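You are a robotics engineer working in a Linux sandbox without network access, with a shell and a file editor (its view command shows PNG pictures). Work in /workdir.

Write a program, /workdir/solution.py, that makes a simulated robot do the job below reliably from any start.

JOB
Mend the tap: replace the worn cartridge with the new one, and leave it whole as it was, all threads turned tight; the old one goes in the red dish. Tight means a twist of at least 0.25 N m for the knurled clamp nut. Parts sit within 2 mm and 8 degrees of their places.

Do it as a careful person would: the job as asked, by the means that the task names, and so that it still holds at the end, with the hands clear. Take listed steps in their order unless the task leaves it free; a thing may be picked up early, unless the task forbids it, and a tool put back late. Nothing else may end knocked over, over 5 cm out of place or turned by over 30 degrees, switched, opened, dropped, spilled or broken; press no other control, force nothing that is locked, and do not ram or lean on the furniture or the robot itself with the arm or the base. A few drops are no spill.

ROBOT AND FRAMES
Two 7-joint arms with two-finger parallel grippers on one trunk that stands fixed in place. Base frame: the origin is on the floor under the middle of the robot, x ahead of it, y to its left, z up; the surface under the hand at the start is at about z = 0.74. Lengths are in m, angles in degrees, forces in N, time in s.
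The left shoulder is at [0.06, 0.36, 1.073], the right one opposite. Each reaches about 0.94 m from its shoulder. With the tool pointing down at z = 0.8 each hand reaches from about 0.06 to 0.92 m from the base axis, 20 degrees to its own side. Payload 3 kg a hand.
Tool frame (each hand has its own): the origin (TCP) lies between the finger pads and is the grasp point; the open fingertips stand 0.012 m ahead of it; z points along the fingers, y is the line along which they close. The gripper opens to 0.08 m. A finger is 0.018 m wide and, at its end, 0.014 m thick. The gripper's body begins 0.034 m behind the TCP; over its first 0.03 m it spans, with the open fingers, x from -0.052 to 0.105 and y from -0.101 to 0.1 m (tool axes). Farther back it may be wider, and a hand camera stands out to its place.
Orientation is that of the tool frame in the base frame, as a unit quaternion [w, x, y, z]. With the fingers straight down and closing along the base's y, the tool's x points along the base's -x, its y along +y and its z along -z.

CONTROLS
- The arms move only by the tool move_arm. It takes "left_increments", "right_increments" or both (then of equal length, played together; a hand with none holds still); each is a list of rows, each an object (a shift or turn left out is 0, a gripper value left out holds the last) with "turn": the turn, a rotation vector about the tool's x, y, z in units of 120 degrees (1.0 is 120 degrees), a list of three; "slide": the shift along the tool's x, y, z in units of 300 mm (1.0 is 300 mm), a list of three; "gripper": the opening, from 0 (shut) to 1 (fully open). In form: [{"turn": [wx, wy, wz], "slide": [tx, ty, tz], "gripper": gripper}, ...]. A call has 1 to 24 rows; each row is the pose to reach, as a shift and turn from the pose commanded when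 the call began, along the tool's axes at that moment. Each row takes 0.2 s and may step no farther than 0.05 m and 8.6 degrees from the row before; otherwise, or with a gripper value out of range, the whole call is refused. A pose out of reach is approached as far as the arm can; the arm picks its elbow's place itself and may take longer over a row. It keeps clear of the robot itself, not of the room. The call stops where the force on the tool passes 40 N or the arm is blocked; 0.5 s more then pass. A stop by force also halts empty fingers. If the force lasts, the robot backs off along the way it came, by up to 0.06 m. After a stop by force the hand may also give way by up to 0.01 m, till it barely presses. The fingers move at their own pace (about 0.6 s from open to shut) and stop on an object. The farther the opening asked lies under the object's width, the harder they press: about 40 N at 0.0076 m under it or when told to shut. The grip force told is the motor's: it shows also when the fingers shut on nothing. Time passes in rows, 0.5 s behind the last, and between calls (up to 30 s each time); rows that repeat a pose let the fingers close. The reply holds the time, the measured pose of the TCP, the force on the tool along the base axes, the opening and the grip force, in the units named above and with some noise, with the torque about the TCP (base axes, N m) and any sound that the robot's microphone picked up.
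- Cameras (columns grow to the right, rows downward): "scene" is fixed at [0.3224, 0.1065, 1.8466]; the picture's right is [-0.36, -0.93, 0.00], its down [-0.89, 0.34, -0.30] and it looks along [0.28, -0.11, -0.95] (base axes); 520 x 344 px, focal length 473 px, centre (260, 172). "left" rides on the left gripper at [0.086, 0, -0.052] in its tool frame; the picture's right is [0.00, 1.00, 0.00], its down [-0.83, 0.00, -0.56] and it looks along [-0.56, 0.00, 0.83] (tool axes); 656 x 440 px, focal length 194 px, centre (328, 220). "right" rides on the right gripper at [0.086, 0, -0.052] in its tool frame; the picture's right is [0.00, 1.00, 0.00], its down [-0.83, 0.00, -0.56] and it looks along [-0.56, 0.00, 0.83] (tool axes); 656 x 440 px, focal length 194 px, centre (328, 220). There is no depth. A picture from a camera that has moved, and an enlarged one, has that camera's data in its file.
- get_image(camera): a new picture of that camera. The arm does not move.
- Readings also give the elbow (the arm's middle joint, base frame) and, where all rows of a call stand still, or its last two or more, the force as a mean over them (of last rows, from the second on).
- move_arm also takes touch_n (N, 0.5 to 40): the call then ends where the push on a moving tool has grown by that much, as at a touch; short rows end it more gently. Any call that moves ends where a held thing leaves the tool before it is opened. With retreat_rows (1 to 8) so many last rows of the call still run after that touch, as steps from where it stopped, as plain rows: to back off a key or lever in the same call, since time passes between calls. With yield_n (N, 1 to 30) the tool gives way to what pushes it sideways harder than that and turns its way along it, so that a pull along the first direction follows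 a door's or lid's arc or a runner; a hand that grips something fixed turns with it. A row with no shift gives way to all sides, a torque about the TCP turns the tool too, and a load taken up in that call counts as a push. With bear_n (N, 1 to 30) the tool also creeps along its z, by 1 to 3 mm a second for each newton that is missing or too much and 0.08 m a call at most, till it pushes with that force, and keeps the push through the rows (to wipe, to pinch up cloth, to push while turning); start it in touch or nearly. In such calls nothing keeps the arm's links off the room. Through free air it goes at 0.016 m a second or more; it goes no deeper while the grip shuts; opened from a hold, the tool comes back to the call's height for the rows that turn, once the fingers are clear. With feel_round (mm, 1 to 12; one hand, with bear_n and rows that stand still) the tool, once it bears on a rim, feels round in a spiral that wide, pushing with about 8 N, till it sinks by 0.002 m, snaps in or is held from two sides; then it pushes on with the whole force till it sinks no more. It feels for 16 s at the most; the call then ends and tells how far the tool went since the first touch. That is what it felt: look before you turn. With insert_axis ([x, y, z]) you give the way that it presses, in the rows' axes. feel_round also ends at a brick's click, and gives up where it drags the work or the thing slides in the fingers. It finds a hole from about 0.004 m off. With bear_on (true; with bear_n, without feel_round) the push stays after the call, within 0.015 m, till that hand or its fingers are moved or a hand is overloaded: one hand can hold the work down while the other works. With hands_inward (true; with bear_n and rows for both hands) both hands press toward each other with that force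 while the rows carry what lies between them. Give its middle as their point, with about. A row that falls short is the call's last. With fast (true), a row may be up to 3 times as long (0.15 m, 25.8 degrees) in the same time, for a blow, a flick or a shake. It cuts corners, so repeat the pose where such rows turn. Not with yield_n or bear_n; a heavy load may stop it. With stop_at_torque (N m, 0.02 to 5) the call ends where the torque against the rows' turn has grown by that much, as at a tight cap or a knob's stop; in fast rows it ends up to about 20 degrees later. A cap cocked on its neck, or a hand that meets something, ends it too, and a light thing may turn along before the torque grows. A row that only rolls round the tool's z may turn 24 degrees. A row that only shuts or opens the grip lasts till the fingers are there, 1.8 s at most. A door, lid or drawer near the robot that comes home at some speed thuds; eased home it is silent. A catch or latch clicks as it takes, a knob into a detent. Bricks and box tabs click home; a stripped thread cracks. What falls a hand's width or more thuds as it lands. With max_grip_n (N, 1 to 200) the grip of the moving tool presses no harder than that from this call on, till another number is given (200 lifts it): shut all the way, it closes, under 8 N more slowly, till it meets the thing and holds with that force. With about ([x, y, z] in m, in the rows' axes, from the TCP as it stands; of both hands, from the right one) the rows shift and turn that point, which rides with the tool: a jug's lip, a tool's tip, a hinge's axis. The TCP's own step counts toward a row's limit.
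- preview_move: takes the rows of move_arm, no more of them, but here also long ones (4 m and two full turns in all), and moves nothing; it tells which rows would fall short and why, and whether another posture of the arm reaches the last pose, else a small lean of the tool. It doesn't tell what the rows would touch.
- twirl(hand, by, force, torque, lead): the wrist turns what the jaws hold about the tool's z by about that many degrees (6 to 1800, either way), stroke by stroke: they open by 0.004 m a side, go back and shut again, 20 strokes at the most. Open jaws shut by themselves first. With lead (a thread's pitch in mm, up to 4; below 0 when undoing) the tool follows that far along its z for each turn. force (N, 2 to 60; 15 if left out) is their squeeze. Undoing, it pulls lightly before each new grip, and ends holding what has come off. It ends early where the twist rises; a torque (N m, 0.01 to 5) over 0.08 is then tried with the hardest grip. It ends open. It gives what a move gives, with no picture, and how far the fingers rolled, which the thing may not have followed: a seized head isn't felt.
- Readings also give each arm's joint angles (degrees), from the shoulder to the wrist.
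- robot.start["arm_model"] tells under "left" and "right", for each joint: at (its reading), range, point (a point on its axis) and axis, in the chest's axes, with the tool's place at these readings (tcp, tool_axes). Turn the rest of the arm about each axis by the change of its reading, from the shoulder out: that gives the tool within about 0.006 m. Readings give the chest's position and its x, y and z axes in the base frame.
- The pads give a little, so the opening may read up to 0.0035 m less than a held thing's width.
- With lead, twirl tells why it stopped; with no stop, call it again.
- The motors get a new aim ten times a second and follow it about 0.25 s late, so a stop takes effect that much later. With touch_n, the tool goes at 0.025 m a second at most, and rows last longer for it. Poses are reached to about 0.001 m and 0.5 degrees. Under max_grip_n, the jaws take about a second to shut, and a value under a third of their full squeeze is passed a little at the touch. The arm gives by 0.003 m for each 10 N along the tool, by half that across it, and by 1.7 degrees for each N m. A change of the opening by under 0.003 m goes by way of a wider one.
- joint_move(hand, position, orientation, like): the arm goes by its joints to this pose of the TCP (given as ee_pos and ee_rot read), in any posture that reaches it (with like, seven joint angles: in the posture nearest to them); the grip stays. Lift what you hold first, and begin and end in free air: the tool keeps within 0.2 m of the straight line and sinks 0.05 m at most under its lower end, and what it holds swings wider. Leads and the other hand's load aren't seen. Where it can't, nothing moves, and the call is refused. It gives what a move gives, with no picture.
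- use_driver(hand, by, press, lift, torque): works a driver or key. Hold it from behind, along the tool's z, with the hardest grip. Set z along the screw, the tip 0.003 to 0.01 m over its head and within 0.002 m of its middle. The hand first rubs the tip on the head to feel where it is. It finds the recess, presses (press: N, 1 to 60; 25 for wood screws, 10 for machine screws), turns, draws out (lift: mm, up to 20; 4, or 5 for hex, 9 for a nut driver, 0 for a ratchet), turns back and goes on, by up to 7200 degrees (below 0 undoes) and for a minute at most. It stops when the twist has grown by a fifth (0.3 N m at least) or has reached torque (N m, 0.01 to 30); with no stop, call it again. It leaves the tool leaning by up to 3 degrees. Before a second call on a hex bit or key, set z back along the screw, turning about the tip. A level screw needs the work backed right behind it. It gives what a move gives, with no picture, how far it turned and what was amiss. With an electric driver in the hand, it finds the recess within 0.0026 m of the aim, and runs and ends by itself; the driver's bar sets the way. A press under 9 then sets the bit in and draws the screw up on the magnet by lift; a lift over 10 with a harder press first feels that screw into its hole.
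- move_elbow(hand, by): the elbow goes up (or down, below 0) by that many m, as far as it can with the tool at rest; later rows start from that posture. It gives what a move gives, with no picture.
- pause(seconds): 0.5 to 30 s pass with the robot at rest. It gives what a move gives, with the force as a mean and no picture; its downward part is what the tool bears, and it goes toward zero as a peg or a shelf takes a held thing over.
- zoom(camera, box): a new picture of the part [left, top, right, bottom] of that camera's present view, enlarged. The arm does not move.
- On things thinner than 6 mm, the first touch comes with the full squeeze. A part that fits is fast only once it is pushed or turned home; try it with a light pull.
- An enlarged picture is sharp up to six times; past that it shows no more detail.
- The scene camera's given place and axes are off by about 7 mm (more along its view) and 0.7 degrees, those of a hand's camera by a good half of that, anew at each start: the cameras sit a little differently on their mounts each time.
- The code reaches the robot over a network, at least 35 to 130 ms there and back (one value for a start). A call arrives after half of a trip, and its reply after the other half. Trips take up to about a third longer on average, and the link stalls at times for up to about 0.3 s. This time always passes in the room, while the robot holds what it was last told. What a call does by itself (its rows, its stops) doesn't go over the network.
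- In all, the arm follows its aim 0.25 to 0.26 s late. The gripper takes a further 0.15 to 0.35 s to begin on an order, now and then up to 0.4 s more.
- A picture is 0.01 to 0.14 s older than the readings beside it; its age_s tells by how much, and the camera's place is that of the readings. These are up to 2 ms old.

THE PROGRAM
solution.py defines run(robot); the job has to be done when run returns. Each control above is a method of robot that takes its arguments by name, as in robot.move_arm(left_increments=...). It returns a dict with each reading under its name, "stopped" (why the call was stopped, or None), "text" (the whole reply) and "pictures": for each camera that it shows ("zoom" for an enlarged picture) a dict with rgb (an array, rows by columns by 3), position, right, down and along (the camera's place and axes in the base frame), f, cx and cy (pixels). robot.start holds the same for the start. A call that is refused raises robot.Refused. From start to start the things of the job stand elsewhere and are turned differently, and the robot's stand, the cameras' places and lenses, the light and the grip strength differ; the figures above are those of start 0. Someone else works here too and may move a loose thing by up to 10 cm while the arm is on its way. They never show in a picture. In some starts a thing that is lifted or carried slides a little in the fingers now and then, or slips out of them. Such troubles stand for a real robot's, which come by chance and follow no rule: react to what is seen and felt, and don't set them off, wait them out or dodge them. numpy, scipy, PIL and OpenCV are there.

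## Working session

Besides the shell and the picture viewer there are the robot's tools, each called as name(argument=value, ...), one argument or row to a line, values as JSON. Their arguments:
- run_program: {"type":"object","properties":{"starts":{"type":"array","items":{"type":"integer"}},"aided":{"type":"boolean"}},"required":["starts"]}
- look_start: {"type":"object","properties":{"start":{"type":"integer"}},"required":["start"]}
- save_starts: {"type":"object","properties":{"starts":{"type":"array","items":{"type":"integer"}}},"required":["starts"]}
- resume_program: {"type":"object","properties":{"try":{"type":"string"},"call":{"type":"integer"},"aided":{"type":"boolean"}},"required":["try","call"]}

Start 0 reads:
t: 0.0
left_ee_pos: [0.6073, 0.2023, 1.1501]
left_ee_rot: [0.0, 0.0, 1.0, 0.0]
left_wrist_force: [0.0, -0.4, -0.3]
left_ft_torque: [0.0, 0.0, -0.03]
left_gripper_width: 0.0797
left_grasp_force: 0.2
left_joint angles: [11.3, 1.4, 4.8, 105.1, -0.1, 73.5, 16.1]
left_elbow: [0.1496, 0.3341, 1.3865]
right_ee_pos: [0.6259, -0.2319, 1.1393]
right_ee_rot: [0.0, 0.0, 1.0, 0.0]
right_wrist_force: [-0.8, -0.3, 0.4]
right_ft_torque: [0.01, 0.02, -0.03]
right_gripper_width: 0.0801
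right_grasp_force: 0.2
right_joint angles: [7.8, 3.4, 5.1, 104.1, -0.3, 72.5, 13.0]
right_elbow: [0.1585, -0.3354, 1.3827]
chest position: [-0.0, -0.0002, 1.073]
chest axes: [[1.0, -0.0002, 0.0], [0.0002, 1.0, 0.0], [0.0, 0.0, 1.0]]
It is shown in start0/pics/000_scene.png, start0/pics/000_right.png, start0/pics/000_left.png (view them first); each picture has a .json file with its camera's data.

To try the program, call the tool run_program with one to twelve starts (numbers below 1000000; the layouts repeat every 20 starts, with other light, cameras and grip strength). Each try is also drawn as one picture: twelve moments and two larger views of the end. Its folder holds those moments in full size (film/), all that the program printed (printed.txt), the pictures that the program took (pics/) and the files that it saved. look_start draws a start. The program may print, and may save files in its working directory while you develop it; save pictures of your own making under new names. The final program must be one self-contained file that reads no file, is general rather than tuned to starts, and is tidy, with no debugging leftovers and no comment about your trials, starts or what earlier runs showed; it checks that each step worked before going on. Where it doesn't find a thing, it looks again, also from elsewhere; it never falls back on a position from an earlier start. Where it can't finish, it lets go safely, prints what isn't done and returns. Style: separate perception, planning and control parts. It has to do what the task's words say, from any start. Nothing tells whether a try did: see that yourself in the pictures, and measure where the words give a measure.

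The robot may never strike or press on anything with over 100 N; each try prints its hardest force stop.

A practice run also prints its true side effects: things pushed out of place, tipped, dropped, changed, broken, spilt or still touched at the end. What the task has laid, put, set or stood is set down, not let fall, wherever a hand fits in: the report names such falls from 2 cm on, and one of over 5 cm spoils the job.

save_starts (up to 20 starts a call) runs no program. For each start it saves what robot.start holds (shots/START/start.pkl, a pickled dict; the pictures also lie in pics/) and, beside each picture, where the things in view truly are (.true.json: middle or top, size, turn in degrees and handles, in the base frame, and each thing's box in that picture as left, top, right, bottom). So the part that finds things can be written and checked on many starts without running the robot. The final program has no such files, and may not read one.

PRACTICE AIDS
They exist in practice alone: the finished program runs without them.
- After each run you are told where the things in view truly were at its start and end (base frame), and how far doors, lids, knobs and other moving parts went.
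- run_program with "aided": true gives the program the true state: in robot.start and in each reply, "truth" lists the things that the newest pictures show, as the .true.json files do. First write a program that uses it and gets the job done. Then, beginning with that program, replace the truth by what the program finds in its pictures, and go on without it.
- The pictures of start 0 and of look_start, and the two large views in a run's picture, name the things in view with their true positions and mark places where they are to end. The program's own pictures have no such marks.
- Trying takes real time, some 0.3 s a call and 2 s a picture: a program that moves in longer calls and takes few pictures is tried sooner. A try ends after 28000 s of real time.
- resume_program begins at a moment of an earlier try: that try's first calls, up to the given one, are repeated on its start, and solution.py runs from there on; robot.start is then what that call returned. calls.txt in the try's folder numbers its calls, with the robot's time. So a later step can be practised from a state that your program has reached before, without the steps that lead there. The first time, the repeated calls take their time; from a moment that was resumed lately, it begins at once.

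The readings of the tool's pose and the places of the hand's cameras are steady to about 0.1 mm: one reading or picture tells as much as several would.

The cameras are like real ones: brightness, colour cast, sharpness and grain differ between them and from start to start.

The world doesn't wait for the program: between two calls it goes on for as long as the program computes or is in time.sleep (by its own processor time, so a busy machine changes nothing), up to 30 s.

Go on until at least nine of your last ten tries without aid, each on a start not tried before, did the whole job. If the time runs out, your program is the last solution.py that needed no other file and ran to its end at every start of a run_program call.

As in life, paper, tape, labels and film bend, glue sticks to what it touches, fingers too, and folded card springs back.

```bash
cd /workdir; ls -laR . | head -50; cat start0/pics/*.json; nproc; free -g; python3 -V
```

```text
.:
total 16
drwxr-xr-x  4 agent agent 4096 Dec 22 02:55 .
drwxr-xr-x 22 root  root  4096 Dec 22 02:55 ..
drwxr-xr-x  2 agent agent 4096 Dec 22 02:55 pics
drwxr-xr-x  3 agent agent 4096 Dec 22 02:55 start0

./pics:
total 8
drwxr-xr-x 2 agent agent 4096 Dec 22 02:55 .
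drwxr-xr-x 4 agent agent 4096 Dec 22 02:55 ..

./start0:
total 12
drwxr-xr-x 3 agent agent 4096 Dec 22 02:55 .
drwxr-xr-x 4 agent agent 4096 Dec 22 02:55 ..
drwxr-xr-x 2 agent agent 4096 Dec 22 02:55 pics

./start0/pics:
total 916
drwxr-xr-x 2 agent agent   4096 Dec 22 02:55 .
drwxr-xr-x 3 agent agent   4096 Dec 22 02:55 ..
-rw-r--r-- 1 agent agent    193 Jan  1  1970 000_left.json
-rw-r--r-- 1 agent agent 328905 Jan  1  1970 000_left.png
-rw-r--r-- 1 agent agent    196 Jan  1  1970 000_right.json
-rw-r--r-- 1 agent agent 332093 Jan  1  1970 000_right.png
-rw-r--r-- 1 agent agent    192 Jan  1  1970 000_scene.json
-rw-r--r-- 1 agent agent 247287 Jan  1  1970 000_scene.png
{"position": [0.5216, 0.201, 1.2026], "right": [0.0002, 1.0, -0.0013], "down": [0.827, 0.0005, 0.5623], "along": [0.5623, -0.0012, -0.827], "f": 193.5, "cx": 328.0, "cy": 220.0, "age_s": 0.029}{"position": [0.5393, -0.2306, 1.1921], "right": [-0.0003, 1.0, -0.0012], "down": [0.827, 0.0009, 0.5622], "along": [0.5622, -0.0008, -0.827], "f": 193.5, "cx": 328.0, "cy": 220.0, "age_s": 0.043}{"position": [0.3224, 0.1065, 1.8466], "right": [-0.3585, -0.9335, 0.0], "down": [-0.8906, 0.342, -0.3], "along": [0.28, -0.1075, -0.954], "f": 472.6, "cx": 260.0, "cy": 172.0, "age_s": 0.062}2
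               total        used        free      shared  buff/cache   available
Mem:               3           0           3           0           0           3
Swap:              0           0           0
Python 3.13.15
```

View /workdir/start0/pics/000_scene.png

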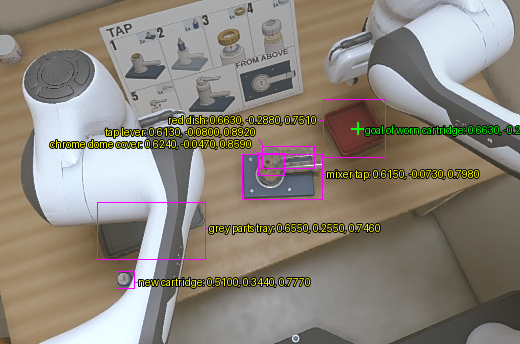

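View /workdir/start0/pics/000_right.png

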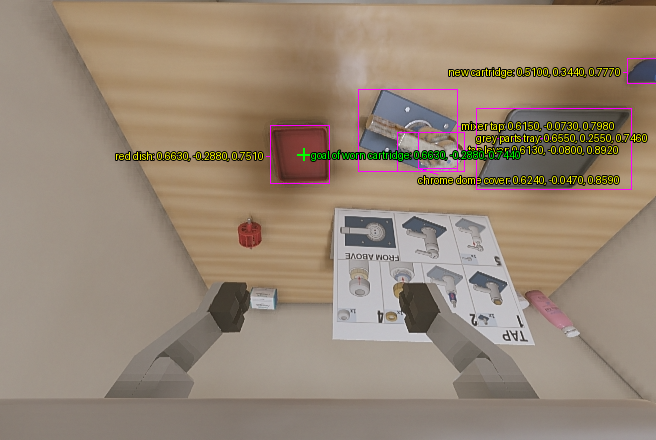

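View /workdir/start0/pics/000_left.png

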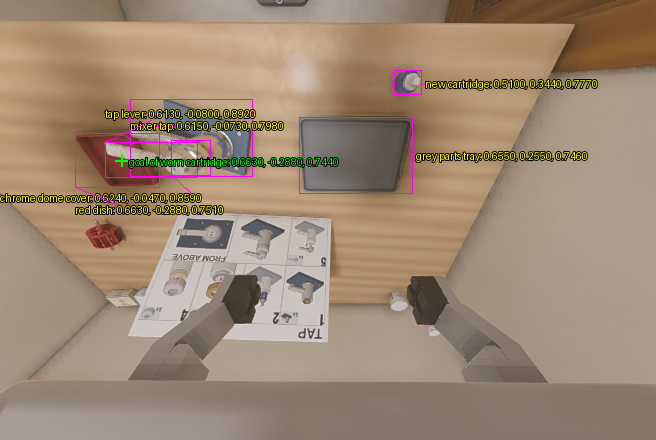

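save_starts(
  starts=[0,1,2,3,4,5,6,7,8,9,10,11,12,13,14,15,16,17,18,19],
)

```text
shots/0: start.pkl, pics/000_scene.true.json, pics/000_right.true.json, pics/000_left.true.json
shots/1: start.pkl, pics/000_scene.true.json, pics/000_right.true.json, pics/000_left.true.json
shots/2: start.pkl, pics/000_scene.true.json, pics/000_right.true.json, pics/000_left.true.json
shots/3: start.pkl, pics/000_scene.true.json, pics/000_right.true.json, pics/000_left.true.json
shots/4: start.pkl, pics/000_scene.true.json, pics/000_right.true.json, pics/000_left.true.json
shots/5: start.pkl, pics/000_scene.true.json, pics/000_right.true.json, pics/000_left.true.json
shots/6: start.pkl, pics/000_scene.true.json, pics/000_right.true.json, pics/000_left.true.json
shots/7: start.pkl, pics/000_scene.true.json, pics/000_right.true.json, pics/000_left.true.json
shots/8: start.pkl, pics/000_scene.true.json, pics/000_right.true.json, pics/000_left.true.json
shots/9: start.pkl, pics/000_scene.true.json, pics/000_right.true.json, pics/000_left.true.json
shots/10: start.pkl, pics/000_scene.true.json, pics/000_right.true.json, pics/000_left.true.json
shots/11: start.pkl, pics/000_scene.true.json, pics/000_right.true.json, pics/000_left.true.json
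shots/12: start.pkl, pics/000_scene.true.json, pics/000_right.true.json, pics/000_left.true.json
shots/13: start.pkl, pics/000_scene.true.json, pics/000_right.true.json, pics/000_left.true.json
shots/14: start.pkl, pics/000_scene.true.json, pics/000_right.true.json, pics/000_left.true.json
shots/15: start.pkl, pics/000_scene.true.json, pics/000_right.true.json, pics/000_left.true.json
shots/16: start.pkl, pics/000_scene.true.json, pics/000_right.true.json, pics/000_left.true.json
shots/17: start.pkl, pics/000_scene.true.json, pics/000_right.true.json, pics/000_left.true.json
shots/18: start.pkl, pics/000_scene.true.json, pics/000_right.true.json, pics/000_left.true.json
shots/19: start.pkl, pics/000_scene.true.json, pics/000_right.true.json, pics/000_left.true.json
```

```bash
cd /workdir; ls shots shots/0 shots/0/pics; cat shots/0/pics/*scene*.true.json; python3 -c "
import pickle
d=pickle.load(open('shots/0/start.pkl','rb'))
for k,v in d.items():
    if k!='pictures': print(k,v)
print({k:{a:(b if a!='rgb' else b.shape) for a,b in v.items()} for k,v in d['pictures'].items()})
"
```

```text
shots:
0
1
10
11
12
13
14
15
16
17
18
19
2
3
4
5
6
7
8
9

shots/0:
pics
start.pkl

shots/0/pics:
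000_left.json
000_left.png
000_left.true.json
000_right.json
000_right.png
000_right.true.json
000_scene.json
000_scene.png
000_scene.true.json
{"time_s": 0.0, "things": [{"name": "mixer tap", "centre": [0.615, -0.073, 0.798], "size": [0.185, 0.11, 0.117], "yaw": -109.0, "tilt": 0, "foot_top_z": [0.74, 0.857], "box": [242, 154, 322, 199]}, {"name": "new cartridge", "centre": [0.51, 0.344, 0.777], "size": [0.035, 0.035, 0.073], "yaw": -99.0, "tilt": 0, "foot_top_z": [0.74, 0.813], "box": [117, 271, 134, 288]}, {"name": "chrome dome cover", "centre": [0.624, -0.047, 0.859], "size": [0.056, 0.056, 0.025], "yaw": -109.0, "tilt": 0, "foot_top_z": [0.847, 0.872], "box": [258, 153, 284, 175]}, {"name": "tap lever", "centre": [0.613, -0.08, 0.892], "size": [0.111, 0.042, 0.036], "yaw": -109.0, "tilt": 0, "foot_top_z": [0.874, 0.91], "box": [262, 146, 314, 168]}, {"name": "mixer scrap", "top": [0.663, -0.288, 0.744], "size": [0.112, 0.112], "yaw": -88.0}, {"name": "red dish", "centre": [0.663, -0.288, 0.751], "size": [0.12, 0.12, 0.022], "yaw": -88.0, "tilt": 0, "foot_top_z": [0.74, 0.762], "box": [323, 99, 385, 157]}, {"name": "grey parts tray", "centre": [0.655, 0.255, 0.746], "size": [0.24, 0.17, 0.013], "yaw": -90.0, "tilt": 0, "foot_top_z": [0.74, 0.753], "box": [97, 202, 205, 259]}]}stopped None
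text t: 0.0
left_ee_pos: [0.6073, 0.2023, 1.1501]
left_ee_rot: [0.0, 0.0, 1.0, 0.0]
left_wrist_force: [0.0, -0.4, -0.3]
left_ft_torque: [0.0, 0.0, -0.03]
left_gripper_width: 0.0797
left_grasp_force: 0.2
left_joint angles: [11.3, 1.4, 4.8, 105.1, -0.1, 73.5, 16.1]
left_elbow: [0.1496, 0.3341, 1.3865]
right_ee_pos: [0.6259, -0.2319, 1.1393]
right_ee_rot: [0.0, 0.0, 1.0, 0.0]
right_wrist_force: [-0.8, -0.3, 0.4]
right_ft_torque: [0.01, 0.02, -0.03]
right_gripper_width: 0.0801
right_grasp_force: 0.2
right_joint angles: [7.8, 3.4, 5.1, 104.1, -0.3, 72.5, 13.0]
right_elbow: [0.1585, -0.3354, 1.3827]
chest position: [-0.0, -0.0002, 1.073]
chest axes: [[1.0, -0.0002, 0.0], [0.0002, 1.0, 0.0], [0.0, 0.0, 1.0]]
t 0.0
left_ee_pos [0.6073, 0.2023, 1.1501]
left_ee_rot [0.0, 0.0, 1.0, 0.0]
left_wrist_force [0.0, -0.4, -0.3]
left_ft_torque [0.0, 0.0, -0.03]
left_gripper_width 0.0797
left_grasp_force 0.2
left_joint angles [11.3, 1.4, 4.8, 105.1, -0.1, 73.5, 16.1]
left_elbow [0.1496, 0.3341, 1.3865]
right_ee_pos [0.6259, -0.2319, 1.1393]
right_ee_rot [0.0, 0.0, 1.0, 0.0]
right_wrist_force [-0.8, -0.3, 0.4]
right_ft_torque [0.01, 0.02, -0.03]
right_gripper_width 0.0801
right_grasp_force 0.2
right_joint angles [7.8, 3.4, 5.1, 104.1, -0.3, 72.5, 13.0]
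right_elbow [0.1585, -0.3354, 1.3827]
chest position [-0.0, -0.0002, 1.073]
chest axes [[1.0, -0.0002, 0.0], [0.0002, 1.0, 0.0], [0.0, 0.0, 1.0]]
arm_model {'left': {'at': [11.3, 1.37, 4.82, 105.13, -0.12, 73.5, 16.14], 'range': [[-164.0, 164.0], [-99.0, 99.0], [-164.0, 164.0], [6.0, 174.0], [-164.0, 164.0], [-33.0, 179.0], [-209.0, 119.0]], 'point': [[0.06, 0.36, 0.0], [0.06, 0.36, 0.0], [0.0674, 0.3585, 0.3159], [0.1467, 0.3356, 0.3139], [0.5229, 0.2268, 0.284], [0.5229, 0.2268, 0.284], [0.6074, 0.2023, 0.177]], 'axis': [[0.0, 0.0, -1.0], [0.196, 0.9806, 0.0], [-0.0235, 0.0047, -0.9997], [0.2777, 0.9607, -0.002], [-0.921, 0.2668, 0.284], [0.2783, 0.9605, 0.0], [-0.0001, 0.0, 1.0]], 'slides': [False, False, False, False, False, False, False], 'tcp': [0.6074, 0.2023, 0.077], 'tool_axes': [[-1.0, 0.0002, -0.0001], [0.0002, 1.0, 0.0], [0.0001, 0.0, -1.0]]}, 'right': {'at': [7.83, 3.43, 5.09, 104.12, -0.32, 72.47, 13.01], 'range': [[-164.0, 164.0], [-99.0, 99.0], [-164.0, 164.0], [6.0, 174.0], [-164.0, 164.0], [-33.0, 179.0], [-209.0, 119.0]], 'point': [[0.06, -0.36, 0.0], [0.06, -0.36, 0.0], [0.0787, -0.3574, 0.3154], [0.159, -0.339, 0.3105], [0.5401, -0.2515, 0.2734], [0.5401, -0.2515, 0.2734], [0.6258, -0.2317, 0.1664]], 'axis': [[0.0, 0.0, 1.0], [-0.1362, 0.9907, 0.0], [0.0593, 0.0082, 0.9982], [-0.2233, 0.9747, 0.0053], [0.9291, 0.2145, -0.3014], [-0.2249, 0.9744, 0.0], [-0.0001, -0.0001, -1.0]], 'slides': [False, False, False, False, False, False, False], 'tcp': [0.6258, -0.2317, 0.0664], 'tool_axes': [[-1.0, 0.0002, 0.0001], [0.0002, 1.0, -0.0001], [-0.0001, -0.0001, -1.0]]}}
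{'scene': {'position': array([0.3224, 0.1065, 1.8466]), 'right': array([-0.3585, -0.9335,  0.    ]), 'down': array([-0.8906,  0.342 , -0.3   ]), 'along': array([ 0.28  , -0.1075, -0.954 ]), 'f': 472.6, 'cx': 260.0, 'cy': 172.0, 'age_s': 0.062, 'rgb': (344, 520, 3)}, 'right': {'position': array([ 0.5393, -0.2306,  1.1921]), 'right': array([-3.0e-04,  1.0e+00, -1.2e-03]), 'down': array([0.827 , 0.0009, 0.5622]), 'along': array([ 5.622e-01, -8.000e-04, -8.270e-01]), 'f': 193.5, 'cx': 328.0, 'cy': 220.0, 'age_s': 0.043, 'rgb': (440, 656, 3)}, 'left': {'position': array([0.5216, 0.201 , 1.2026]), 'right': array([ 2.0e-04,  1.0e+00, -1.3e-03]), 'down': array([8.270e-01, 5.000e-04, 5.623e-01]), 'along': array([ 0.5623, -0.0012, -0.827 ]), 'f': 193.5, 'cx': 328.0, 'cy': 220.0, 'age_s': 0.029, 'rgb': (440, 656, 3)}}
```

```bash
cd /workdir; python3 - <<'E'
import json,pickle,numpy as np
from PIL import Image
for s in range(20):
    d=pickle.load(open(f'shots/{s}/start.pkl','rb'))
    th={}
    for c in ['scene','left','right']:
        for t in json.load(open(f'shots/{s}/pics/000_{c}.true.json'))['things']:
            th[t['name']]=t
    print(s,d['left_ee_pos'],d['right_ee_pos'],d['pictures']['scene']['position'],d['pictures']['scene']['f'],d['pictures']['left']['f'],d['chest position'])
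    for n,t in th.items():
        if n!='mixer scrap':print('   ',n,t.get('centre'),t['size'],t['yaw'],t.get('foot_top_z'))
ims=[pickle.load(open(f'shots/{s}/start.pkl','rb'))['pictures']['scene']['rgb'] for s in range(20)]
Image.fromarray(np.vstack([np.hstack(ims[i*4:i*4+4]) for i in range(5)])).save('pics/all_scene.png')
E
```

```text
0 [0.6073, 0.2023, 1.1501] [0.6259, -0.2319, 1.1393] [0.3224 0.1065 1.8466] 472.6 193.5 [-0.0, -0.0002, 1.073]
    mixer tap [0.615, -0.073, 0.798] [0.185, 0.11, 0.117] -109.0 [0.74, 0.857]
    new cartridge [0.51, 0.344, 0.777] [0.035, 0.035, 0.073] -99.0 [0.74, 0.813]
    chrome dome cover [0.624, -0.047, 0.859] [0.056, 0.056, 0.025] -109.0 [0.847, 0.872]
    tap lever [0.613, -0.08, 0.892] [0.111, 0.042, 0.036] -109.0 [0.874, 0.91]
    red dish [0.663, -0.288, 0.751] [0.12, 0.12, 0.022] -88.0 [0.74, 0.762]
    grey parts tray [0.655, 0.255, 0.746] [0.24, 0.17, 0.013] -90.0 [0.74, 0.753]
1 [0.6747, 0.1081, 1.1258] [0.4632, -0.2806, 1.1443] [ 0.2187 -0.1469  1.845 ] 430.2 193.5 [-0.0, 0.0001, 1.073]
    mixer tap [0.534, -0.141, 0.798] [0.185, 0.11, 0.117] -49.0 [0.74, 0.857]
    new cartridge [0.532, 0.33, 0.777] [0.035, 0.035, 0.073] -6.0 [0.74, 0.813]
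    chrome dome cover [0.516, -0.121, 0.859] [0.056, 0.056, 0.025] -49.0 [0.847, 0.872]
    tap lever [0.538, -0.146, 0.892] [0.111, 0.042, 0.036] -49.0 [0.874, 0.91]
    red dish [0.5, -0.39, 0.751] [0.12, 0.12, 0.022] -62.0 [0.74, 0.762]
    tap leaflet [0.799, -0.163, 0.873] [0.42, 0.193, 0.265] -77.0 [0.74, 1.005]
    grey parts tray [0.454, 0.117, 0.746] [0.24, 0.17, 0.013] -78.0 [0.74, 0.753]
2 [0.4996, 0.2791, 1.182] [0.6479, -0.226, 1.1863] [ 0.3448 -0.0549  1.7999] 420.3 193.5 [-0.0001, -0.0001, 1.073]
    mixer tap [0.71, -0.006, 0.798] [0.185, 0.11, 0.117] -58.0 [0.74, 0.857]
    new cartridge [0.667, 0.37, 0.78] [0.035, 0.035, 0.073] -98.0 [0.744, 0.817]
    chrome dome cover [0.696, 0.017, 0.859] [0.056, 0.056, 0.025] -58.0 [0.847, 0.872]
    tap lever [0.714, -0.012, 0.892] [0.111, 0.042, 0.036] -58.0 [0.874, 0.91]
    red dish [0.64, -0.243, 0.751] [0.12, 0.12, 0.022] -116.0 [0.74, 0.762]
3 [0.5465, 0.162, 1.1531] [0.5616, -0.3097, 1.1516] [0.2003 0.1234 2.0982] 472.6 193.5 [-0.0, -0.0, 1.0731]
    mixer tap [0.604, -0.035, 0.798] [0.185, 0.11, 0.117] -130.0 [0.74, 0.857]
    new cartridge [0.566, 0.241, 0.78] [0.035, 0.035, 0.073] 132.0 [0.744, 0.817]
    chrome dome cover [0.622, -0.014, 0.859] [0.056, 0.056, 0.025] -130.0 [0.847, 0.872]
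    tap lever [0.6, -0.041, 0.892] [0.111, 0.042, 0.036] -130.0 [0.874, 0.91]
    red dish [0.542, -0.284, 0.751] [0.12, 0.12, 0.022] -114.0 [0.74, 0.762]
    grey parts tray [0.578, 0.251, 0.746] [0.24, 0.17, 0.013] -65.0 [0.74, 0.753]
4 [0.406, 0.0612, 1.0929] [0.5183, -0.328, 1.1829] [0.3693 0.0462 1.7298] 472.6 193.5 [0.0002, 0.0, 1.0729]
    mixer tap [0.574, -0.135, 0.798] [0.185, 0.11, 0.117] -108.0 [0.74, 0.857]
    new cartridge [0.649, 0.149, 0.78] [0.035, 0.035, 0.073] 89.0 [0.744, 0.817]
    chrome dome cover [0.583, -0.108, 0.859] [0.056, 0.056, 0.025] -108.0 [0.847, 0.872]
    tap lever [0.572, -0.141, 0.892] [0.111, 0.042, 0.036] -108.0 [0.874, 0.91]
    grey parts tray [0.624, 0.135, 0.746] [0.24, 0.17, 0.013] -122.0 [0.74, 0.753]
    red dish [0.617, -0.324, 0.751] [0.12, 0.12, 0.022] -98.0 [0.74, 0.762]
5 [0.5276, 0.2015, 1.1489] [0.4916, -0.2226, 1.1879] [ 0.1574 -0.0878  1.7888] 393.8 193.5 [-0.0001, -0.0002, 1.0732]
    mixer tap [0.464, -0.036, 0.798] [0.185, 0.11, 0.117] -42.0 [0.74, 0.857]
    new cartridge [0.47, 0.427, 0.777] [0.035, 0.035, 0.073] -142.0 [0.74, 0.813]
    chrome dome cover [0.443, -0.017, 0.859] [0.056, 0.056, 0.025] -42.0 [0.847, 0.872]
    tap lever [0.469, -0.04, 0.892] [0.111, 0.042, 0.036] -42.0 [0.874, 0.91]
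    grey parts tray [0.502, 0.237, 0.746] [0.24, 0.17, 0.013] -65.0 [0.74, 0.753]
    red dish [0.484, -0.218, 0.751] [0.12, 0.12, 0.022] -94.0 [0.74, 0.762]
6 [0.5105, 0.1322, 1.1387] [0.4628, -0.2872, 1.1386] [-0.0772 -0.0114  1.5119] 245.4 193.5 [0.0002, -0.0, 1.073]
    mixer tap [0.606, -0.14, 0.798] [0.185, 0.11, 0.117] -90.0 [0.74, 0.857]
    new cartridge [0.727, 0.149, 0.78] [0.035, 0.035, 0.073] 143.0 [0.744, 0.817]
    chrome dome cover [0.606, -0.112, 0.859] [0.056, 0.056, 0.025] -90.0 [0.847, 0.872]
    tap lever [0.606, -0.146, 0.892] [0.111, 0.042, 0.036] -90.0 [0.874, 0.91]
    grey parts tray [0.659, 0.109, 0.746] [0.24, 0.17, 0.013] -107.0 [0.74, 0.753]
7 [0.5152, 0.2234, 1.1522] [0.5584, -0.2069, 1.1333] [0.2094 0.22   2.1863] 472.6 193.5 [-0.0001, 0.0001, 1.0731]
    mixer tap [0.575, -0.013, 0.798] [0.185, 0.11, 0.117] -62.0 [0.74, 0.857]
    new cartridge [0.514, 0.362, 0.777] [0.035, 0.035, 0.073] -127.0 [0.74, 0.813]
    chrome dome cover [0.562, 0.012, 0.859] [0.056, 0.056, 0.025] -62.0 [0.847, 0.872]
    tap lever [0.578, -0.019, 0.892] [0.111, 0.042, 0.036] -62.0 [0.874, 0.91]
    red dish [0.674, -0.252, 0.751] [0.12, 0.12, 0.022] -60.0 [0.74, 0.762]
    grey parts tray [0.659, 0.312, 0.746] [0.24, 0.17, 0.013] -93.0 [0.74, 0.753]
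8 [0.582, 0.139, 1.1206] [0.4634, -0.4012, 1.1704] [ 0.2683 -0.0778  1.7609] 472.6 193.5 [-0.0, -0.0001, 1.073]
    mixer tap [0.597, -0.147, 0.798] [0.185, 0.11, 0.117] -132.0 [0.74, 0.857]
    new cartridge [0.741, 0.006, 0.777] [0.035, 0.035, 0.073] 69.0 [0.74, 0.813]
    chrome dome cover [0.615, -0.127, 0.859] [0.056, 0.056, 0.025] -132.0 [0.847, 0.872]
    tap lever [0.592, -0.152, 0.892] [0.111, 0.042, 0.036] -132.0 [0.874, 0.91]
    grey parts tray [0.629, 0.194, 0.746] [0.24, 0.17, 0.013] -125.0 [0.74, 0.753]
    red dish [0.575, -0.34, 0.751] [0.12, 0.12, 0.022] -81.0 [0.74, 0.762]
    tap leaflet [0.899, 0.012, 0.873] [0.42, 0.193, 0.265] -84.0 [0.74, 1.005]
9 [0.5703, 0.1414, 1.1338] [0.5379, -0.3606, 1.131] [ 0.4063 -0.1827  1.7902] 472.6 193.5 [-0.0001, 0.0001, 1.0729]
    mixer tap [0.672, -0.099, 0.798] [0.185, 0.11, 0.117] -97.0 [0.74, 0.857]
    new cartridge [0.651, 0.265, 0.78] [0.035, 0.035, 0.073] -104.0 [0.744, 0.817]
    chrome dome cover [0.675, -0.071, 0.859] [0.056, 0.056, 0.025] -97.0 [0.847, 0.872]
    tap lever [0.671, -0.105, 0.892] [0.111, 0.042, 0.036] -97.0 [0.874, 0.91]
    red dish [0.573, -0.304, 0.751] [0.12, 0.12, 0.022] -78.0 [0.74, 0.762]
    grey parts tray [0.636, 0.223, 0.746] [0.24, 0.17, 0.013] -94.0 [0.74, 0.753]
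10 [0.6627, 0.1948, 1.1082] [0.4283, -0.2927, 1.1379] [0.1646 0.2289 1.5629] 472.6 193.5 [0.0001, -0.0, 1.0729]
    mixer tap [0.705, -0.114, 0.798] [0.185, 0.11, 0.117] -113.0 [0.74, 0.857]
    new cartridge [0.656, 0.114, 0.78] [0.035, 0.035, 0.073] -119.0 [0.744, 0.817]
    chrome dome cover [0.716, -0.089, 0.859] [0.056, 0.056, 0.025] -113.0 [0.847, 0.872]
    tap lever [0.702, -0.121, 0.892] [0.111, 0.042, 0.036] -113.0 [0.874, 0.91]
    grey parts tray [0.648, 0.194, 0.746] [0.24, 0.17, 0.013] -119.0 [0.74, 0.753]
    tap leaflet [0.957, 0.036, 0.873] [0.42, 0.193, 0.265] -78.0 [0.74, 1.005]
    red dish [0.618, -0.316, 0.751] [0.12, 0.12, 0.022] -109.0 [0.74, 0.762]
11 [0.5642, 0.3704, 1.1602] [0.507, -0.2013, 1.154] [0.1382 0.6772 1.4859] 424.3 193.5 [0.0001, 0.0001, 1.0729]
    mixer tap [0.605, 0.035, 0.798] [0.185, 0.11, 0.117] -141.0 [0.74, 0.857]
    new cartridge [0.482, 0.315, 0.777] [0.035, 0.035, 0.073] -162.0 [0.74, 0.813]
    chrome dome cover [0.627, 0.052, 0.859] [0.056, 0.056, 0.025] -141.0 [0.847, 0.872]
    tap lever [0.6, 0.031, 0.892] [0.111, 0.042, 0.036] -141.0 [0.874, 0.91]
    grey parts tray [0.655, 0.343, 0.746] [0.24, 0.17, 0.013] -71.0 [0.74, 0.753]
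    red dish [0.694, -0.194, 0.751] [0.12, 0.12, 0.022] -68.0 [0.74, 0.762]
12 [0.6136, 0.1718, 1.1186] [0.6143, -0.2157, 1.1439] [ 0.2517 -0.0333  1.7505] 472.6 193.5 [-0.0, -0.0001, 1.0731]
    mixer tap [0.509, -0.031, 0.798] [0.185, 0.11, 0.117] -66.0 [0.74, 0.857]
    new cartridge [0.559, 0.183, 0.78] [0.035, 0.035, 0.073] 81.0 [0.744, 0.817]
    chrome dome cover [0.498, -0.006, 0.859] [0.056, 0.056, 0.025] -66.0 [0.847, 0.872]
    tap lever [0.512, -0.037, 0.892] [0.111, 0.042, 0.036] -66.0 [0.874, 0.91]
    red dish [0.575, -0.221, 0.751] [0.12, 0.12, 0.022] -84.0 [0.74, 0.762]
    grey parts tray [0.519, 0.271, 0.746] [0.24, 0.17, 0.013] -68.0 [0.74, 0.753]
    tap leaflet [0.835, -0.065, 0.873] [0.42, 0.193, 0.265] -76.0 [0.74, 1.005]
    paddle wheel [0.775, -0.395, 0.769] [0.058, 0.108, 0.058] -100.0 [0.74, 0.798]
13 [0.3328, 0.0453, 1.144] [0.4937, -0.2861, 1.1445] [0.2305 0.5163 1.3812] 404.3 193.5 [0.0, 0.0001, 1.0729]
    mixer tap [0.562, -0.126, 0.798] [0.185, 0.11, 0.117] -131.0 [0.74, 0.857]
    new cartridge [0.554, 0.131, 0.78] [0.035, 0.035, 0.073] 72.0 [0.744, 0.817]
    chrome dome cover [0.58, -0.105, 0.859] [0.056, 0.056, 0.025] -131.0 [0.847, 0.872]
    tap lever [0.557, -0.131, 0.892] [0.111, 0.042, 0.036] -131.0 [0.874, 0.91]
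    red dish [0.519, -0.317, 0.751] [0.12, 0.12, 0.022] -101.0 [0.74, 0.762]
14 [0.4937, 0.2436, 1.0993] [0.6644, -0.1594, 1.1543] [ 0.1388 -0.193   1.6836] 427.9 193.5 [0.0001, -0.0001, 1.0729]
    mixer tap [0.684, 0.054, 0.798] [0.185, 0.11, 0.117] -52.0 [0.74, 0.857]
    new cartridge [0.612, 0.51, 0.777] [0.035, 0.035, 0.073] -75.0 [0.74, 0.813]
    chrome dome cover [0.667, 0.076, 0.859] [0.056, 0.056, 0.025] -52.0 [0.847, 0.872]
    tap lever [0.688, 0.049, 0.892] [0.111, 0.042, 0.036] -52.0 [0.874, 0.91]
    grey parts tray [0.541, 0.327, 0.746] [0.24, 0.17, 0.013] -87.0 [0.74, 0.753]
    red dish [0.577, -0.181, 0.751] [0.12, 0.12, 0.022] -65.0 [0.74, 0.762]
15 [0.4854, 0.1772, 1.1283] [0.4801, -0.2981, 1.1039] [0.1741 0.5734 1.2275] 472.6 193.5 [0.0, -0.0001, 1.0728]
    mixer tap [0.704, -0.073, 0.798] [0.185, 0.11, 0.117] -116.0 [0.74, 0.857]
    new cartridge [0.756, 0.134, 0.777] [0.035, 0.035, 0.073] 74.0 [0.74, 0.813]
    chrome dome cover [0.716, -0.049, 0.859] [0.056, 0.056, 0.025] -116.0 [0.847, 0.872]
    tap lever [0.701, -0.079, 0.892] [0.111, 0.042, 0.036] -116.0 [0.874, 0.91]
    red dish [0.561, -0.276, 0.751] [0.12, 0.12, 0.022] -65.0 [0.74, 0.762]
    grey parts tray [0.563, 0.189, 0.746] [0.24, 0.17, 0.013] -88.0 [0.74, 0.753]
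16 [0.5444, 0.3343, 1.1386] [0.5512, -0.2238, 1.101] [0.0503 0.0996 2.0588] 472.6 193.5 [-0.0, 0.0, 1.0729]
    mixer tap [0.543, -0.001, 0.798] [0.185, 0.11, 0.117] -97.0 [0.74, 0.857]
    new cartridge [0.572, 0.305, 0.78] [0.035, 0.035, 0.073] 144.0 [0.744, 0.817]
    chrome dome cover [0.547, 0.026, 0.859] [0.056, 0.056, 0.025] -97.0 [0.847, 0.872]
    tap lever [0.542, -0.008, 0.892] [0.111, 0.042, 0.036] -97.0 [0.874, 0.91]
    red dish [0.465, -0.188, 0.751] [0.12, 0.12, 0.022] -81.0 [0.74, 0.762]
    grey parts tray [0.541, 0.327, 0.746] [0.24, 0.17, 0.013] -106.0 [0.74, 0.753]
    paddle wheel [0.775, -0.345, 0.769] [0.058, 0.108, 0.058] -100.0 [0.74, 0.798]
17 [0.609, 0.1754, 1.1317] [0.512, -0.3317, 1.1632] [ 0.4186 -0.0627  1.7742] 472.6 193.5 [0.0001, -0.0, 1.073]
    mixer tap [0.643, -0.101, 0.798] [0.185, 0.11, 0.117] -87.0 [0.74, 0.857]
    new cartridge [0.67, 0.12, 0.78] [0.035, 0.035, 0.073] 112.0 [0.744, 0.817]
    chrome dome cover [0.642, -0.074, 0.859] [0.056, 0.056, 0.025] -87.0 [0.847, 0.872]
    tap lever [0.643, -0.108, 0.892] [0.111, 0.042, 0.036] -87.0 [0.874, 0.91]
    grey parts tray [0.691, 0.182, 0.746] [0.24, 0.17, 0.013] -106.0 [0.74, 0.753]
    red dish [0.633, -0.315, 0.751] [0.12, 0.12, 0.022] -114.0 [0.74, 0.762]
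18 [0.5795, 0.2259, 1.1927] [0.5613, -0.2046, 1.0945] [-0.0175  0.5541  1.4285] 461.8 193.5 [0.0, 0.0001, 1.0732]
    mixer tap [0.597, -0.046, 0.798] [0.185, 0.11, 0.117] -51.0 [0.74, 0.857]
    new cartridge [0.406, 0.255, 0.777] [0.035, 0.035, 0.073] -109.0 [0.74, 0.813]
    chrome dome cover [0.58, -0.025, 0.859] [0.056, 0.056, 0.025] -51.0 [0.847, 0.872]
    tap lever [0.601, -0.052, 0.892] [0.111, 0.042, 0.036] -51.0 [0.874, 0.91]
    red dish [0.572, -0.255, 0.751] [0.12, 0.12, 0.022] -119.0 [0.74, 0.762]
    grey parts tray [0.573, 0.221, 0.746] [0.24, 0.17, 0.013] -103.0 [0.74, 0.753]
19 [0.4967, 0.2342, 1.1174] [0.6142, -0.2085, 1.0898] [0.2812 0.0259 1.8374] 428.2 193.5 [0.0001, -0.0, 1.0729]
    mixer tap [0.469, -0.007, 0.798] [0.185, 0.11, 0.117] -53.0 [0.74, 0.857]
    new cartridge [0.413, 0.273, 0.777] [0.035, 0.035, 0.073] -81.0 [0.74, 0.813]
    chrome dome cover [0.453, 0.015, 0.859] [0.056, 0.056, 0.025] -53.0 [0.847, 0.872]
    tap lever [0.473, -0.012, 0.892] [0.111, 0.042, 0.036] -53.0 [0.874, 0.91]
    red dish [0.523, -0.235, 0.751] [0.12, 0.12, 0.022] -66.0 [0.74, 0.762]
    grey parts tray [0.586, 0.253, 0.746] [0.24, 0.17, 0.013] -92.0 [0.74, 0.753]
    tap leaflet [0.841, -0.019, 0.873] [0.42, 0.193, 0.265] -103.0 [0.74, 1.005]
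    paddle wheel [0.775, -0.395, 0.769] [0.058, 0.108, 0.058] -100.0 [0.74, 0.798]
```

View /workdir/pics/all_scene.png

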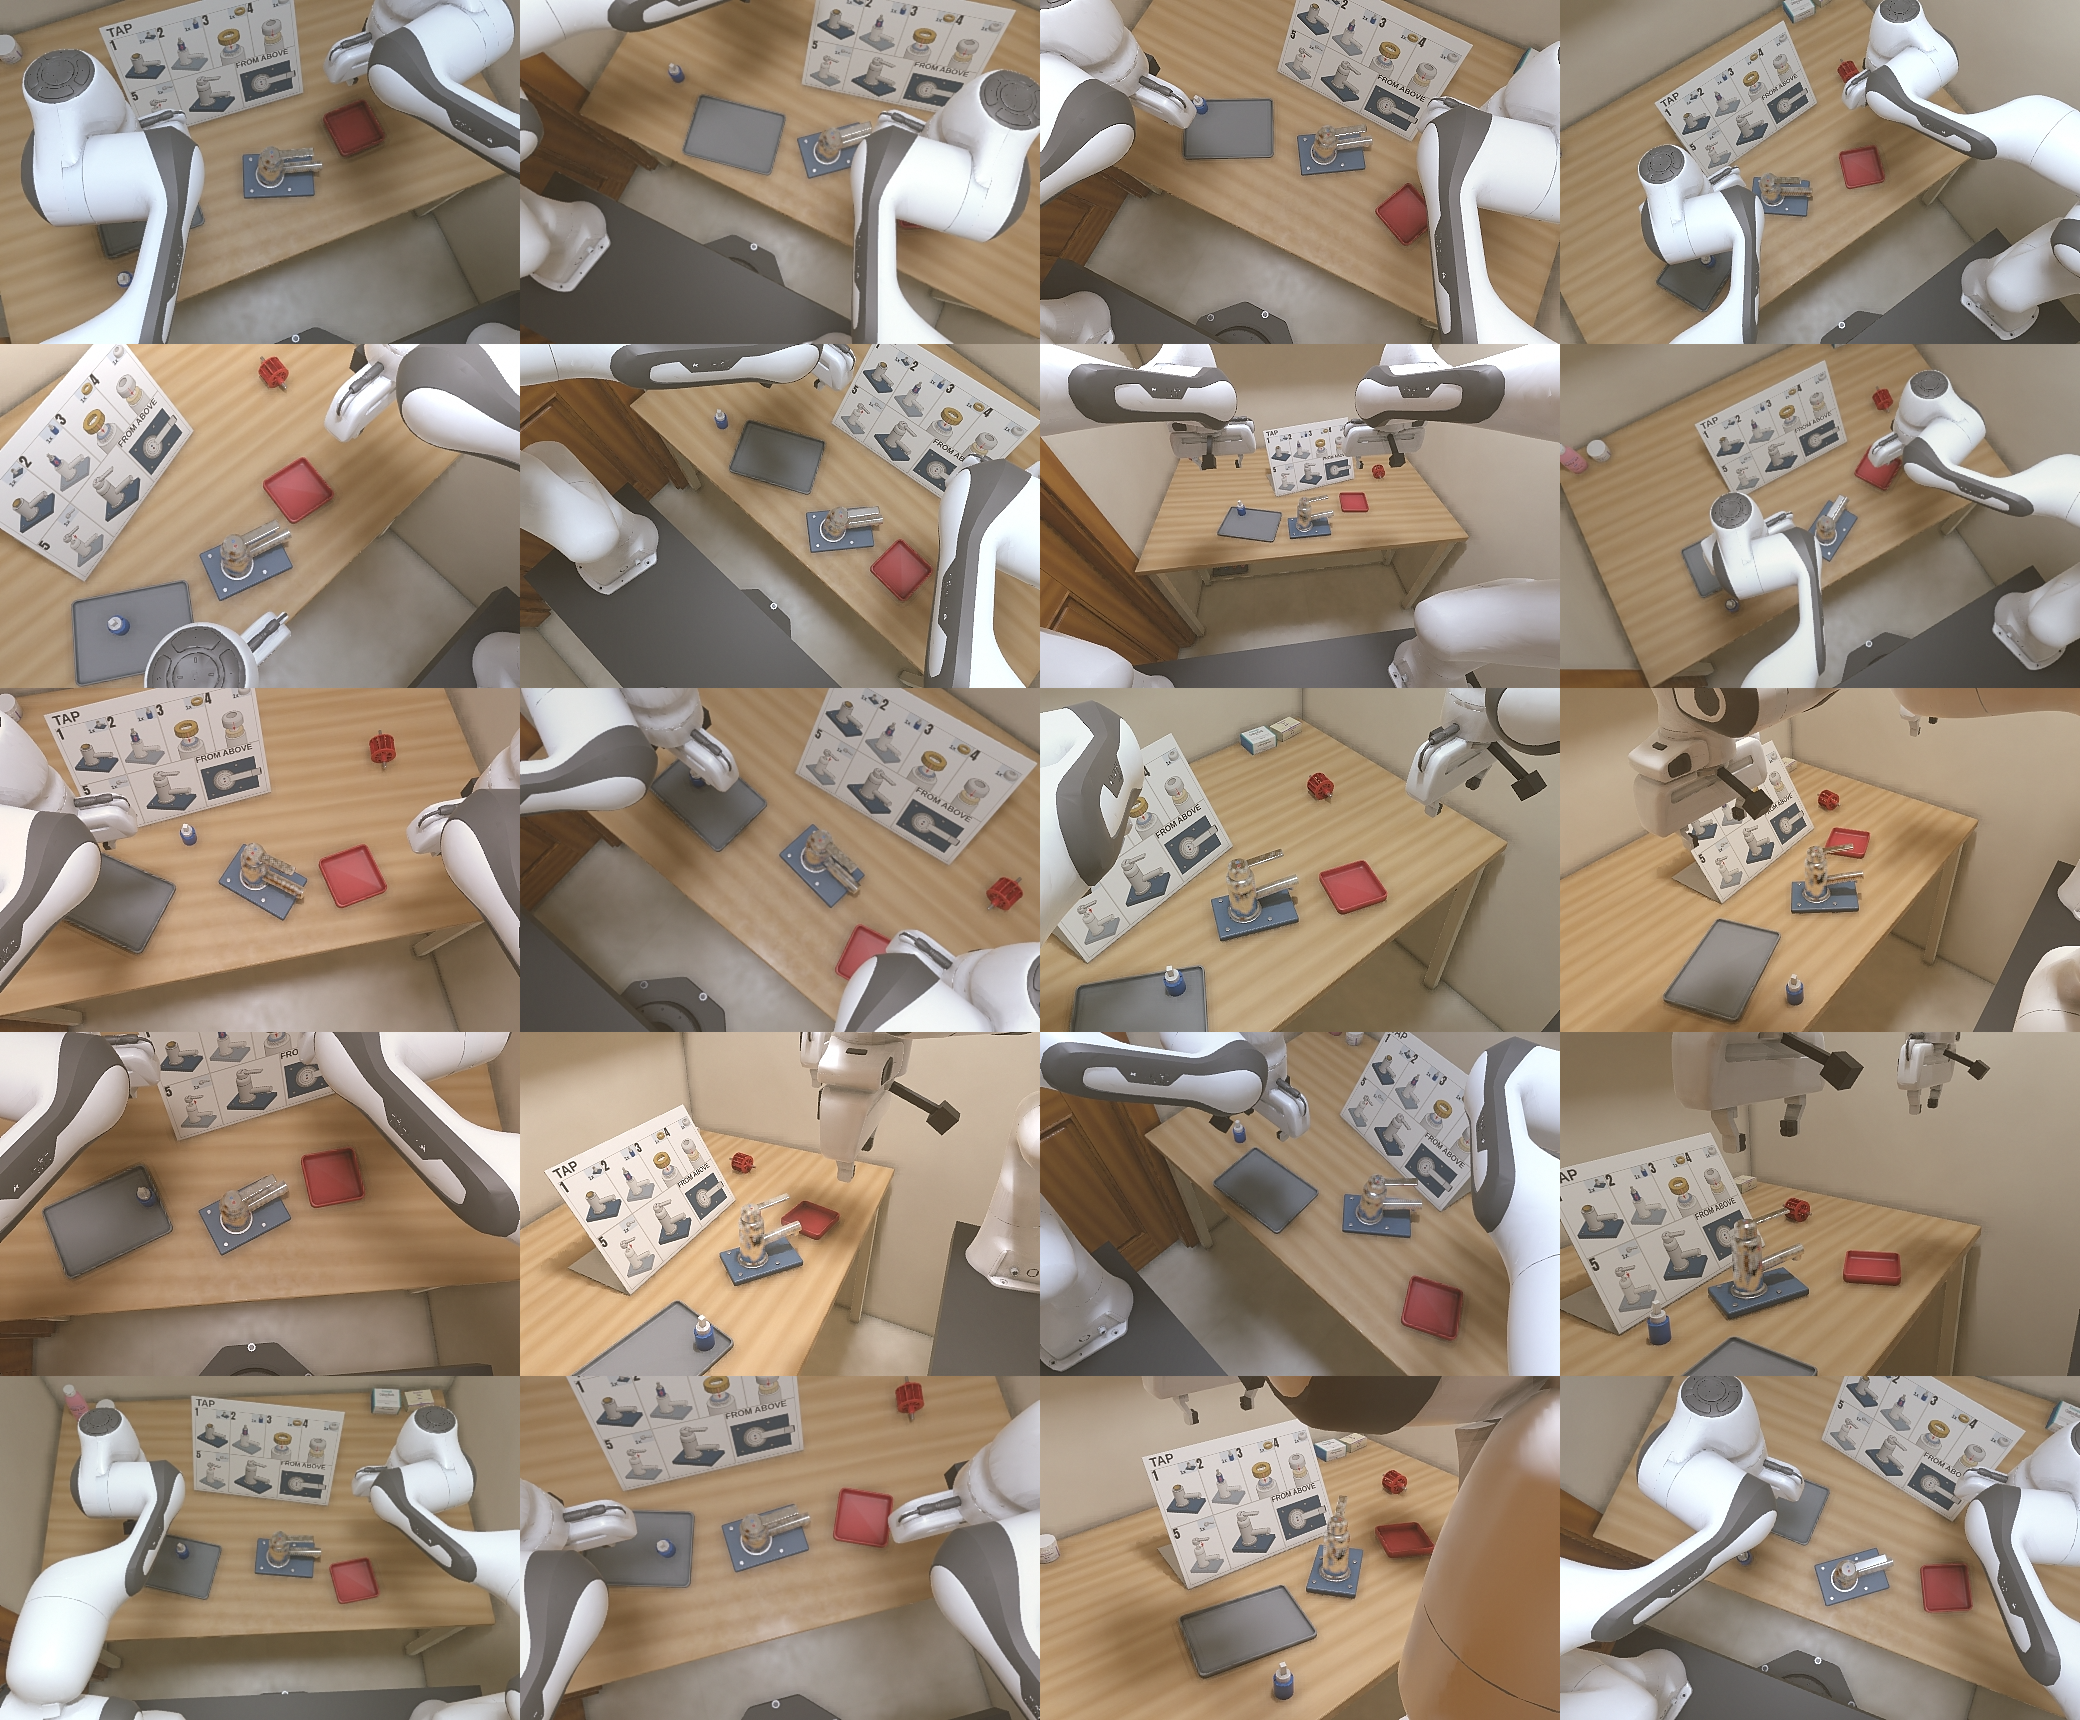

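```bash
cd /workdir; cat > solution.py <<'E'
import numpy as np
def run(robot):
    print([a for a in dir(robot) if not a.startswith('_')])
    print(robot.start.get('truth'))
    for box in ([95,0,205,70],[195,0,305,70],[105,55,215,130],[195,45,305,120],[235,135,335,205]):
        r=robot.zoom(camera='scene',box=box)
        p=r['pictures']['zoom']; print({k:(v if k!='rgb' else v.shape) for k,v in p.items()})
    print(r['text'])
    for box in ([330,205,440,280],[420,205,530,280],[330,255,440,330],[420,255,530,330],[355,85,475,175]):
        r=robot.zoom(camera='right',box=box)
        p=r['pictures']['zoom']; print({k:(v if k!='rgb' else v.shape) for k,v in p.items()})
    r=robot.zoom(camera='left',box=[380,60,435,105])
    p=r['pictures']['zoom']; print({k:(v if k!='rgb' else v.shape) for k,v in p.items()})
E
```

```text
(no output)
```

run_program(
  starts=[0],
  aided=true,
)

```text
start 0: the program ran to its end; ended at 1 s after 11 calls; force stops 0; side effects: none; picture: runs/002_start0/film.png
truly, at the start (base frame, m): mixer tap middle [0.615, -0.073, 0.798], turned -109.0 degrees; new cartridge middle [0.51, 0.344, 0.777], turned -99.0 degrees; chrome dome cover middle [0.624, -0.047, 0.859], turned -109.0 degrees; tap lever middle [0.613, -0.08, 0.892], turned -109.0 degrees; mixer scrap top [0.663, -0.288, 0.744], turned -88.0 degrees; red dish middle [0.663, -0.288, 0.751], turned -88.0 degrees; grey parts tray middle [0.655, 0.255, 0.746], turned -90.0 degrees
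truly, at the end (base frame, m): mixer tap middle [0.615, -0.073, 0.798], turned -109.0 degrees; new cartridge middle [0.51, 0.344, 0.777], turned -99.0 degrees; chrome dome cover middle [0.624, -0.047, 0.859], turned -109.0 degrees; tap lever middle [0.613, -0.08, 0.892], turned -109.0 degrees; mixer scrap top [0.663, -0.288, 0.744], turned -88.0 degrees; red dish middle [0.663, -0.288, 0.751], turned -88.0 degrees; grey parts tray middle [0.655, 0.255, 0.746], turned -90.0 degrees
 2233.9, 'cx': 307.3, 'cy': 813.1, 'age_s': 0.083, 'rgb': (344, 520, 3)}
{'position': array([0.3224, 0.1065, 1.8466]), 'right': array([-0.3585, -0.9335,  0.    ]), 'down': array([-0.8906,  0.342 , -0.3   ]), 'along': array([ 0.28  , -0.1075, -0.954 ]), 'f': 2167.5, 'cx': 718.7, 'cy': 536.6, 'age_s': 0.06, 'rgb': (344, 520, 3)}
{'position': array([0.3224, 0.1065, 1.8466]), 'right': array([-0.3585, -0.9335,  0.    ]), 'down': array([-0.8906,  0.342 , -0.3   ]), 'along': array([ 0.28  , -0.1075, -0.954 ]), 'f': 2167.5, 'cx': 305.9, 'cy': 582.5, 'age_s': 0.067, 'rgb': (344, 520, 3)}
{'position': array([0.3224, 0.1065, 1.8466]), 'right': array([-0.3585, -0.9335,  0.    ]), 'down': array([-0.8906,  0.342 , -0.3   ]), 'along': array([ 0.28  , -0.1075, -0.954 ]), 'f': 2322.3, 'cx': 137.1, 'cy': 181.8, 'age_s': 0.064, 'rgb': (344, 520, 3)}
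4.91 times; it has an f, cx and cy of its own
{'position': array([ 0.5393, -0.2305,  1.1921]), 'right': array([-5.0e-04,  1.0e+00, -1.2e-03]), 'down': array([0.8271, 0.0011, 0.5621]), 'along': array([ 5.621e-01, -7.000e-04, -8.271e-01]), 'f': 1135.3, 'cx': -6.4, 'cy': 88.0, 'age_s': 0.022, 'rgb': (440, 656, 3)}
{'position': array([ 0.5393, -0.2305,  1.1921]), 'right': array([-5.0e-04,  1.0e+00, -1.2e-03]), 'down': array([0.8271, 0.0011, 0.5621]), 'along': array([ 5.621e-01, -7.000e-04, -8.271e-01]), 'f': 1135.3, 'cx': -534.4, 'cy': 88.0, 'age_s': 0.029, 'rgb': (440, 656, 3)}
{'position': array([ 0.5393, -0.2305,  1.1921]), 'right': array([-5.0e-04,  1.0e+00, -1.2e-03]), 'down': array([0.827 , 0.0011, 0.5622]), 'along': array([ 5.622e-01, -7.000e-04, -8.270e-01]), 'f': 1135.3, 'cx': -6.4, 'cy': -205.3, 'age_s': 0.026, 'rgb': (440, 656, 3)}
{'position': array([ 0.5393, -0.2305,  1.1921]), 'right': array([-5.0e-04,  1.0e+00, -1.2e-03]), 'down': array([0.827 , 0.0011, 0.5622]), 'along': array([ 5.622e-01, -7.000e-04, -8.270e-01]), 'f': 1135.3, 'cx': -534.4, 'cy': -205.3, 'age_s': 0.043, 'rgb': (440, 656, 3)}
{'position': array([ 0.5393, -0.2305,  1.1921]), 'right': array([-5.0e-04,  1.0e+00, -1.2e-03]), 'down': array([0.827 , 0.0011, 0.5622]), 'along': array([ 5.622e-01, -7.000e-04, -8.270e-01]), 'f': 946.1, 'cx': -97.3, 'cy': 660.0, 'age_s': 0.02, 'rgb': (440, 656, 3)}
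{'position': array([0.5216, 0.2011, 1.2026]), 'right': array([ 1.0e-04,  1.0e+00, -1.3e-03]), 'down': array([8.269e-01, 7.000e-04, 5.623e-01]), 'along': array([ 0.5623, -0.0011, -0.8269]), 'f': 1892.2, 'cx': -449.3, 'cy': 1564.4, 'age_s': 0.027, 'rgb': (440, 656, 3)}
```

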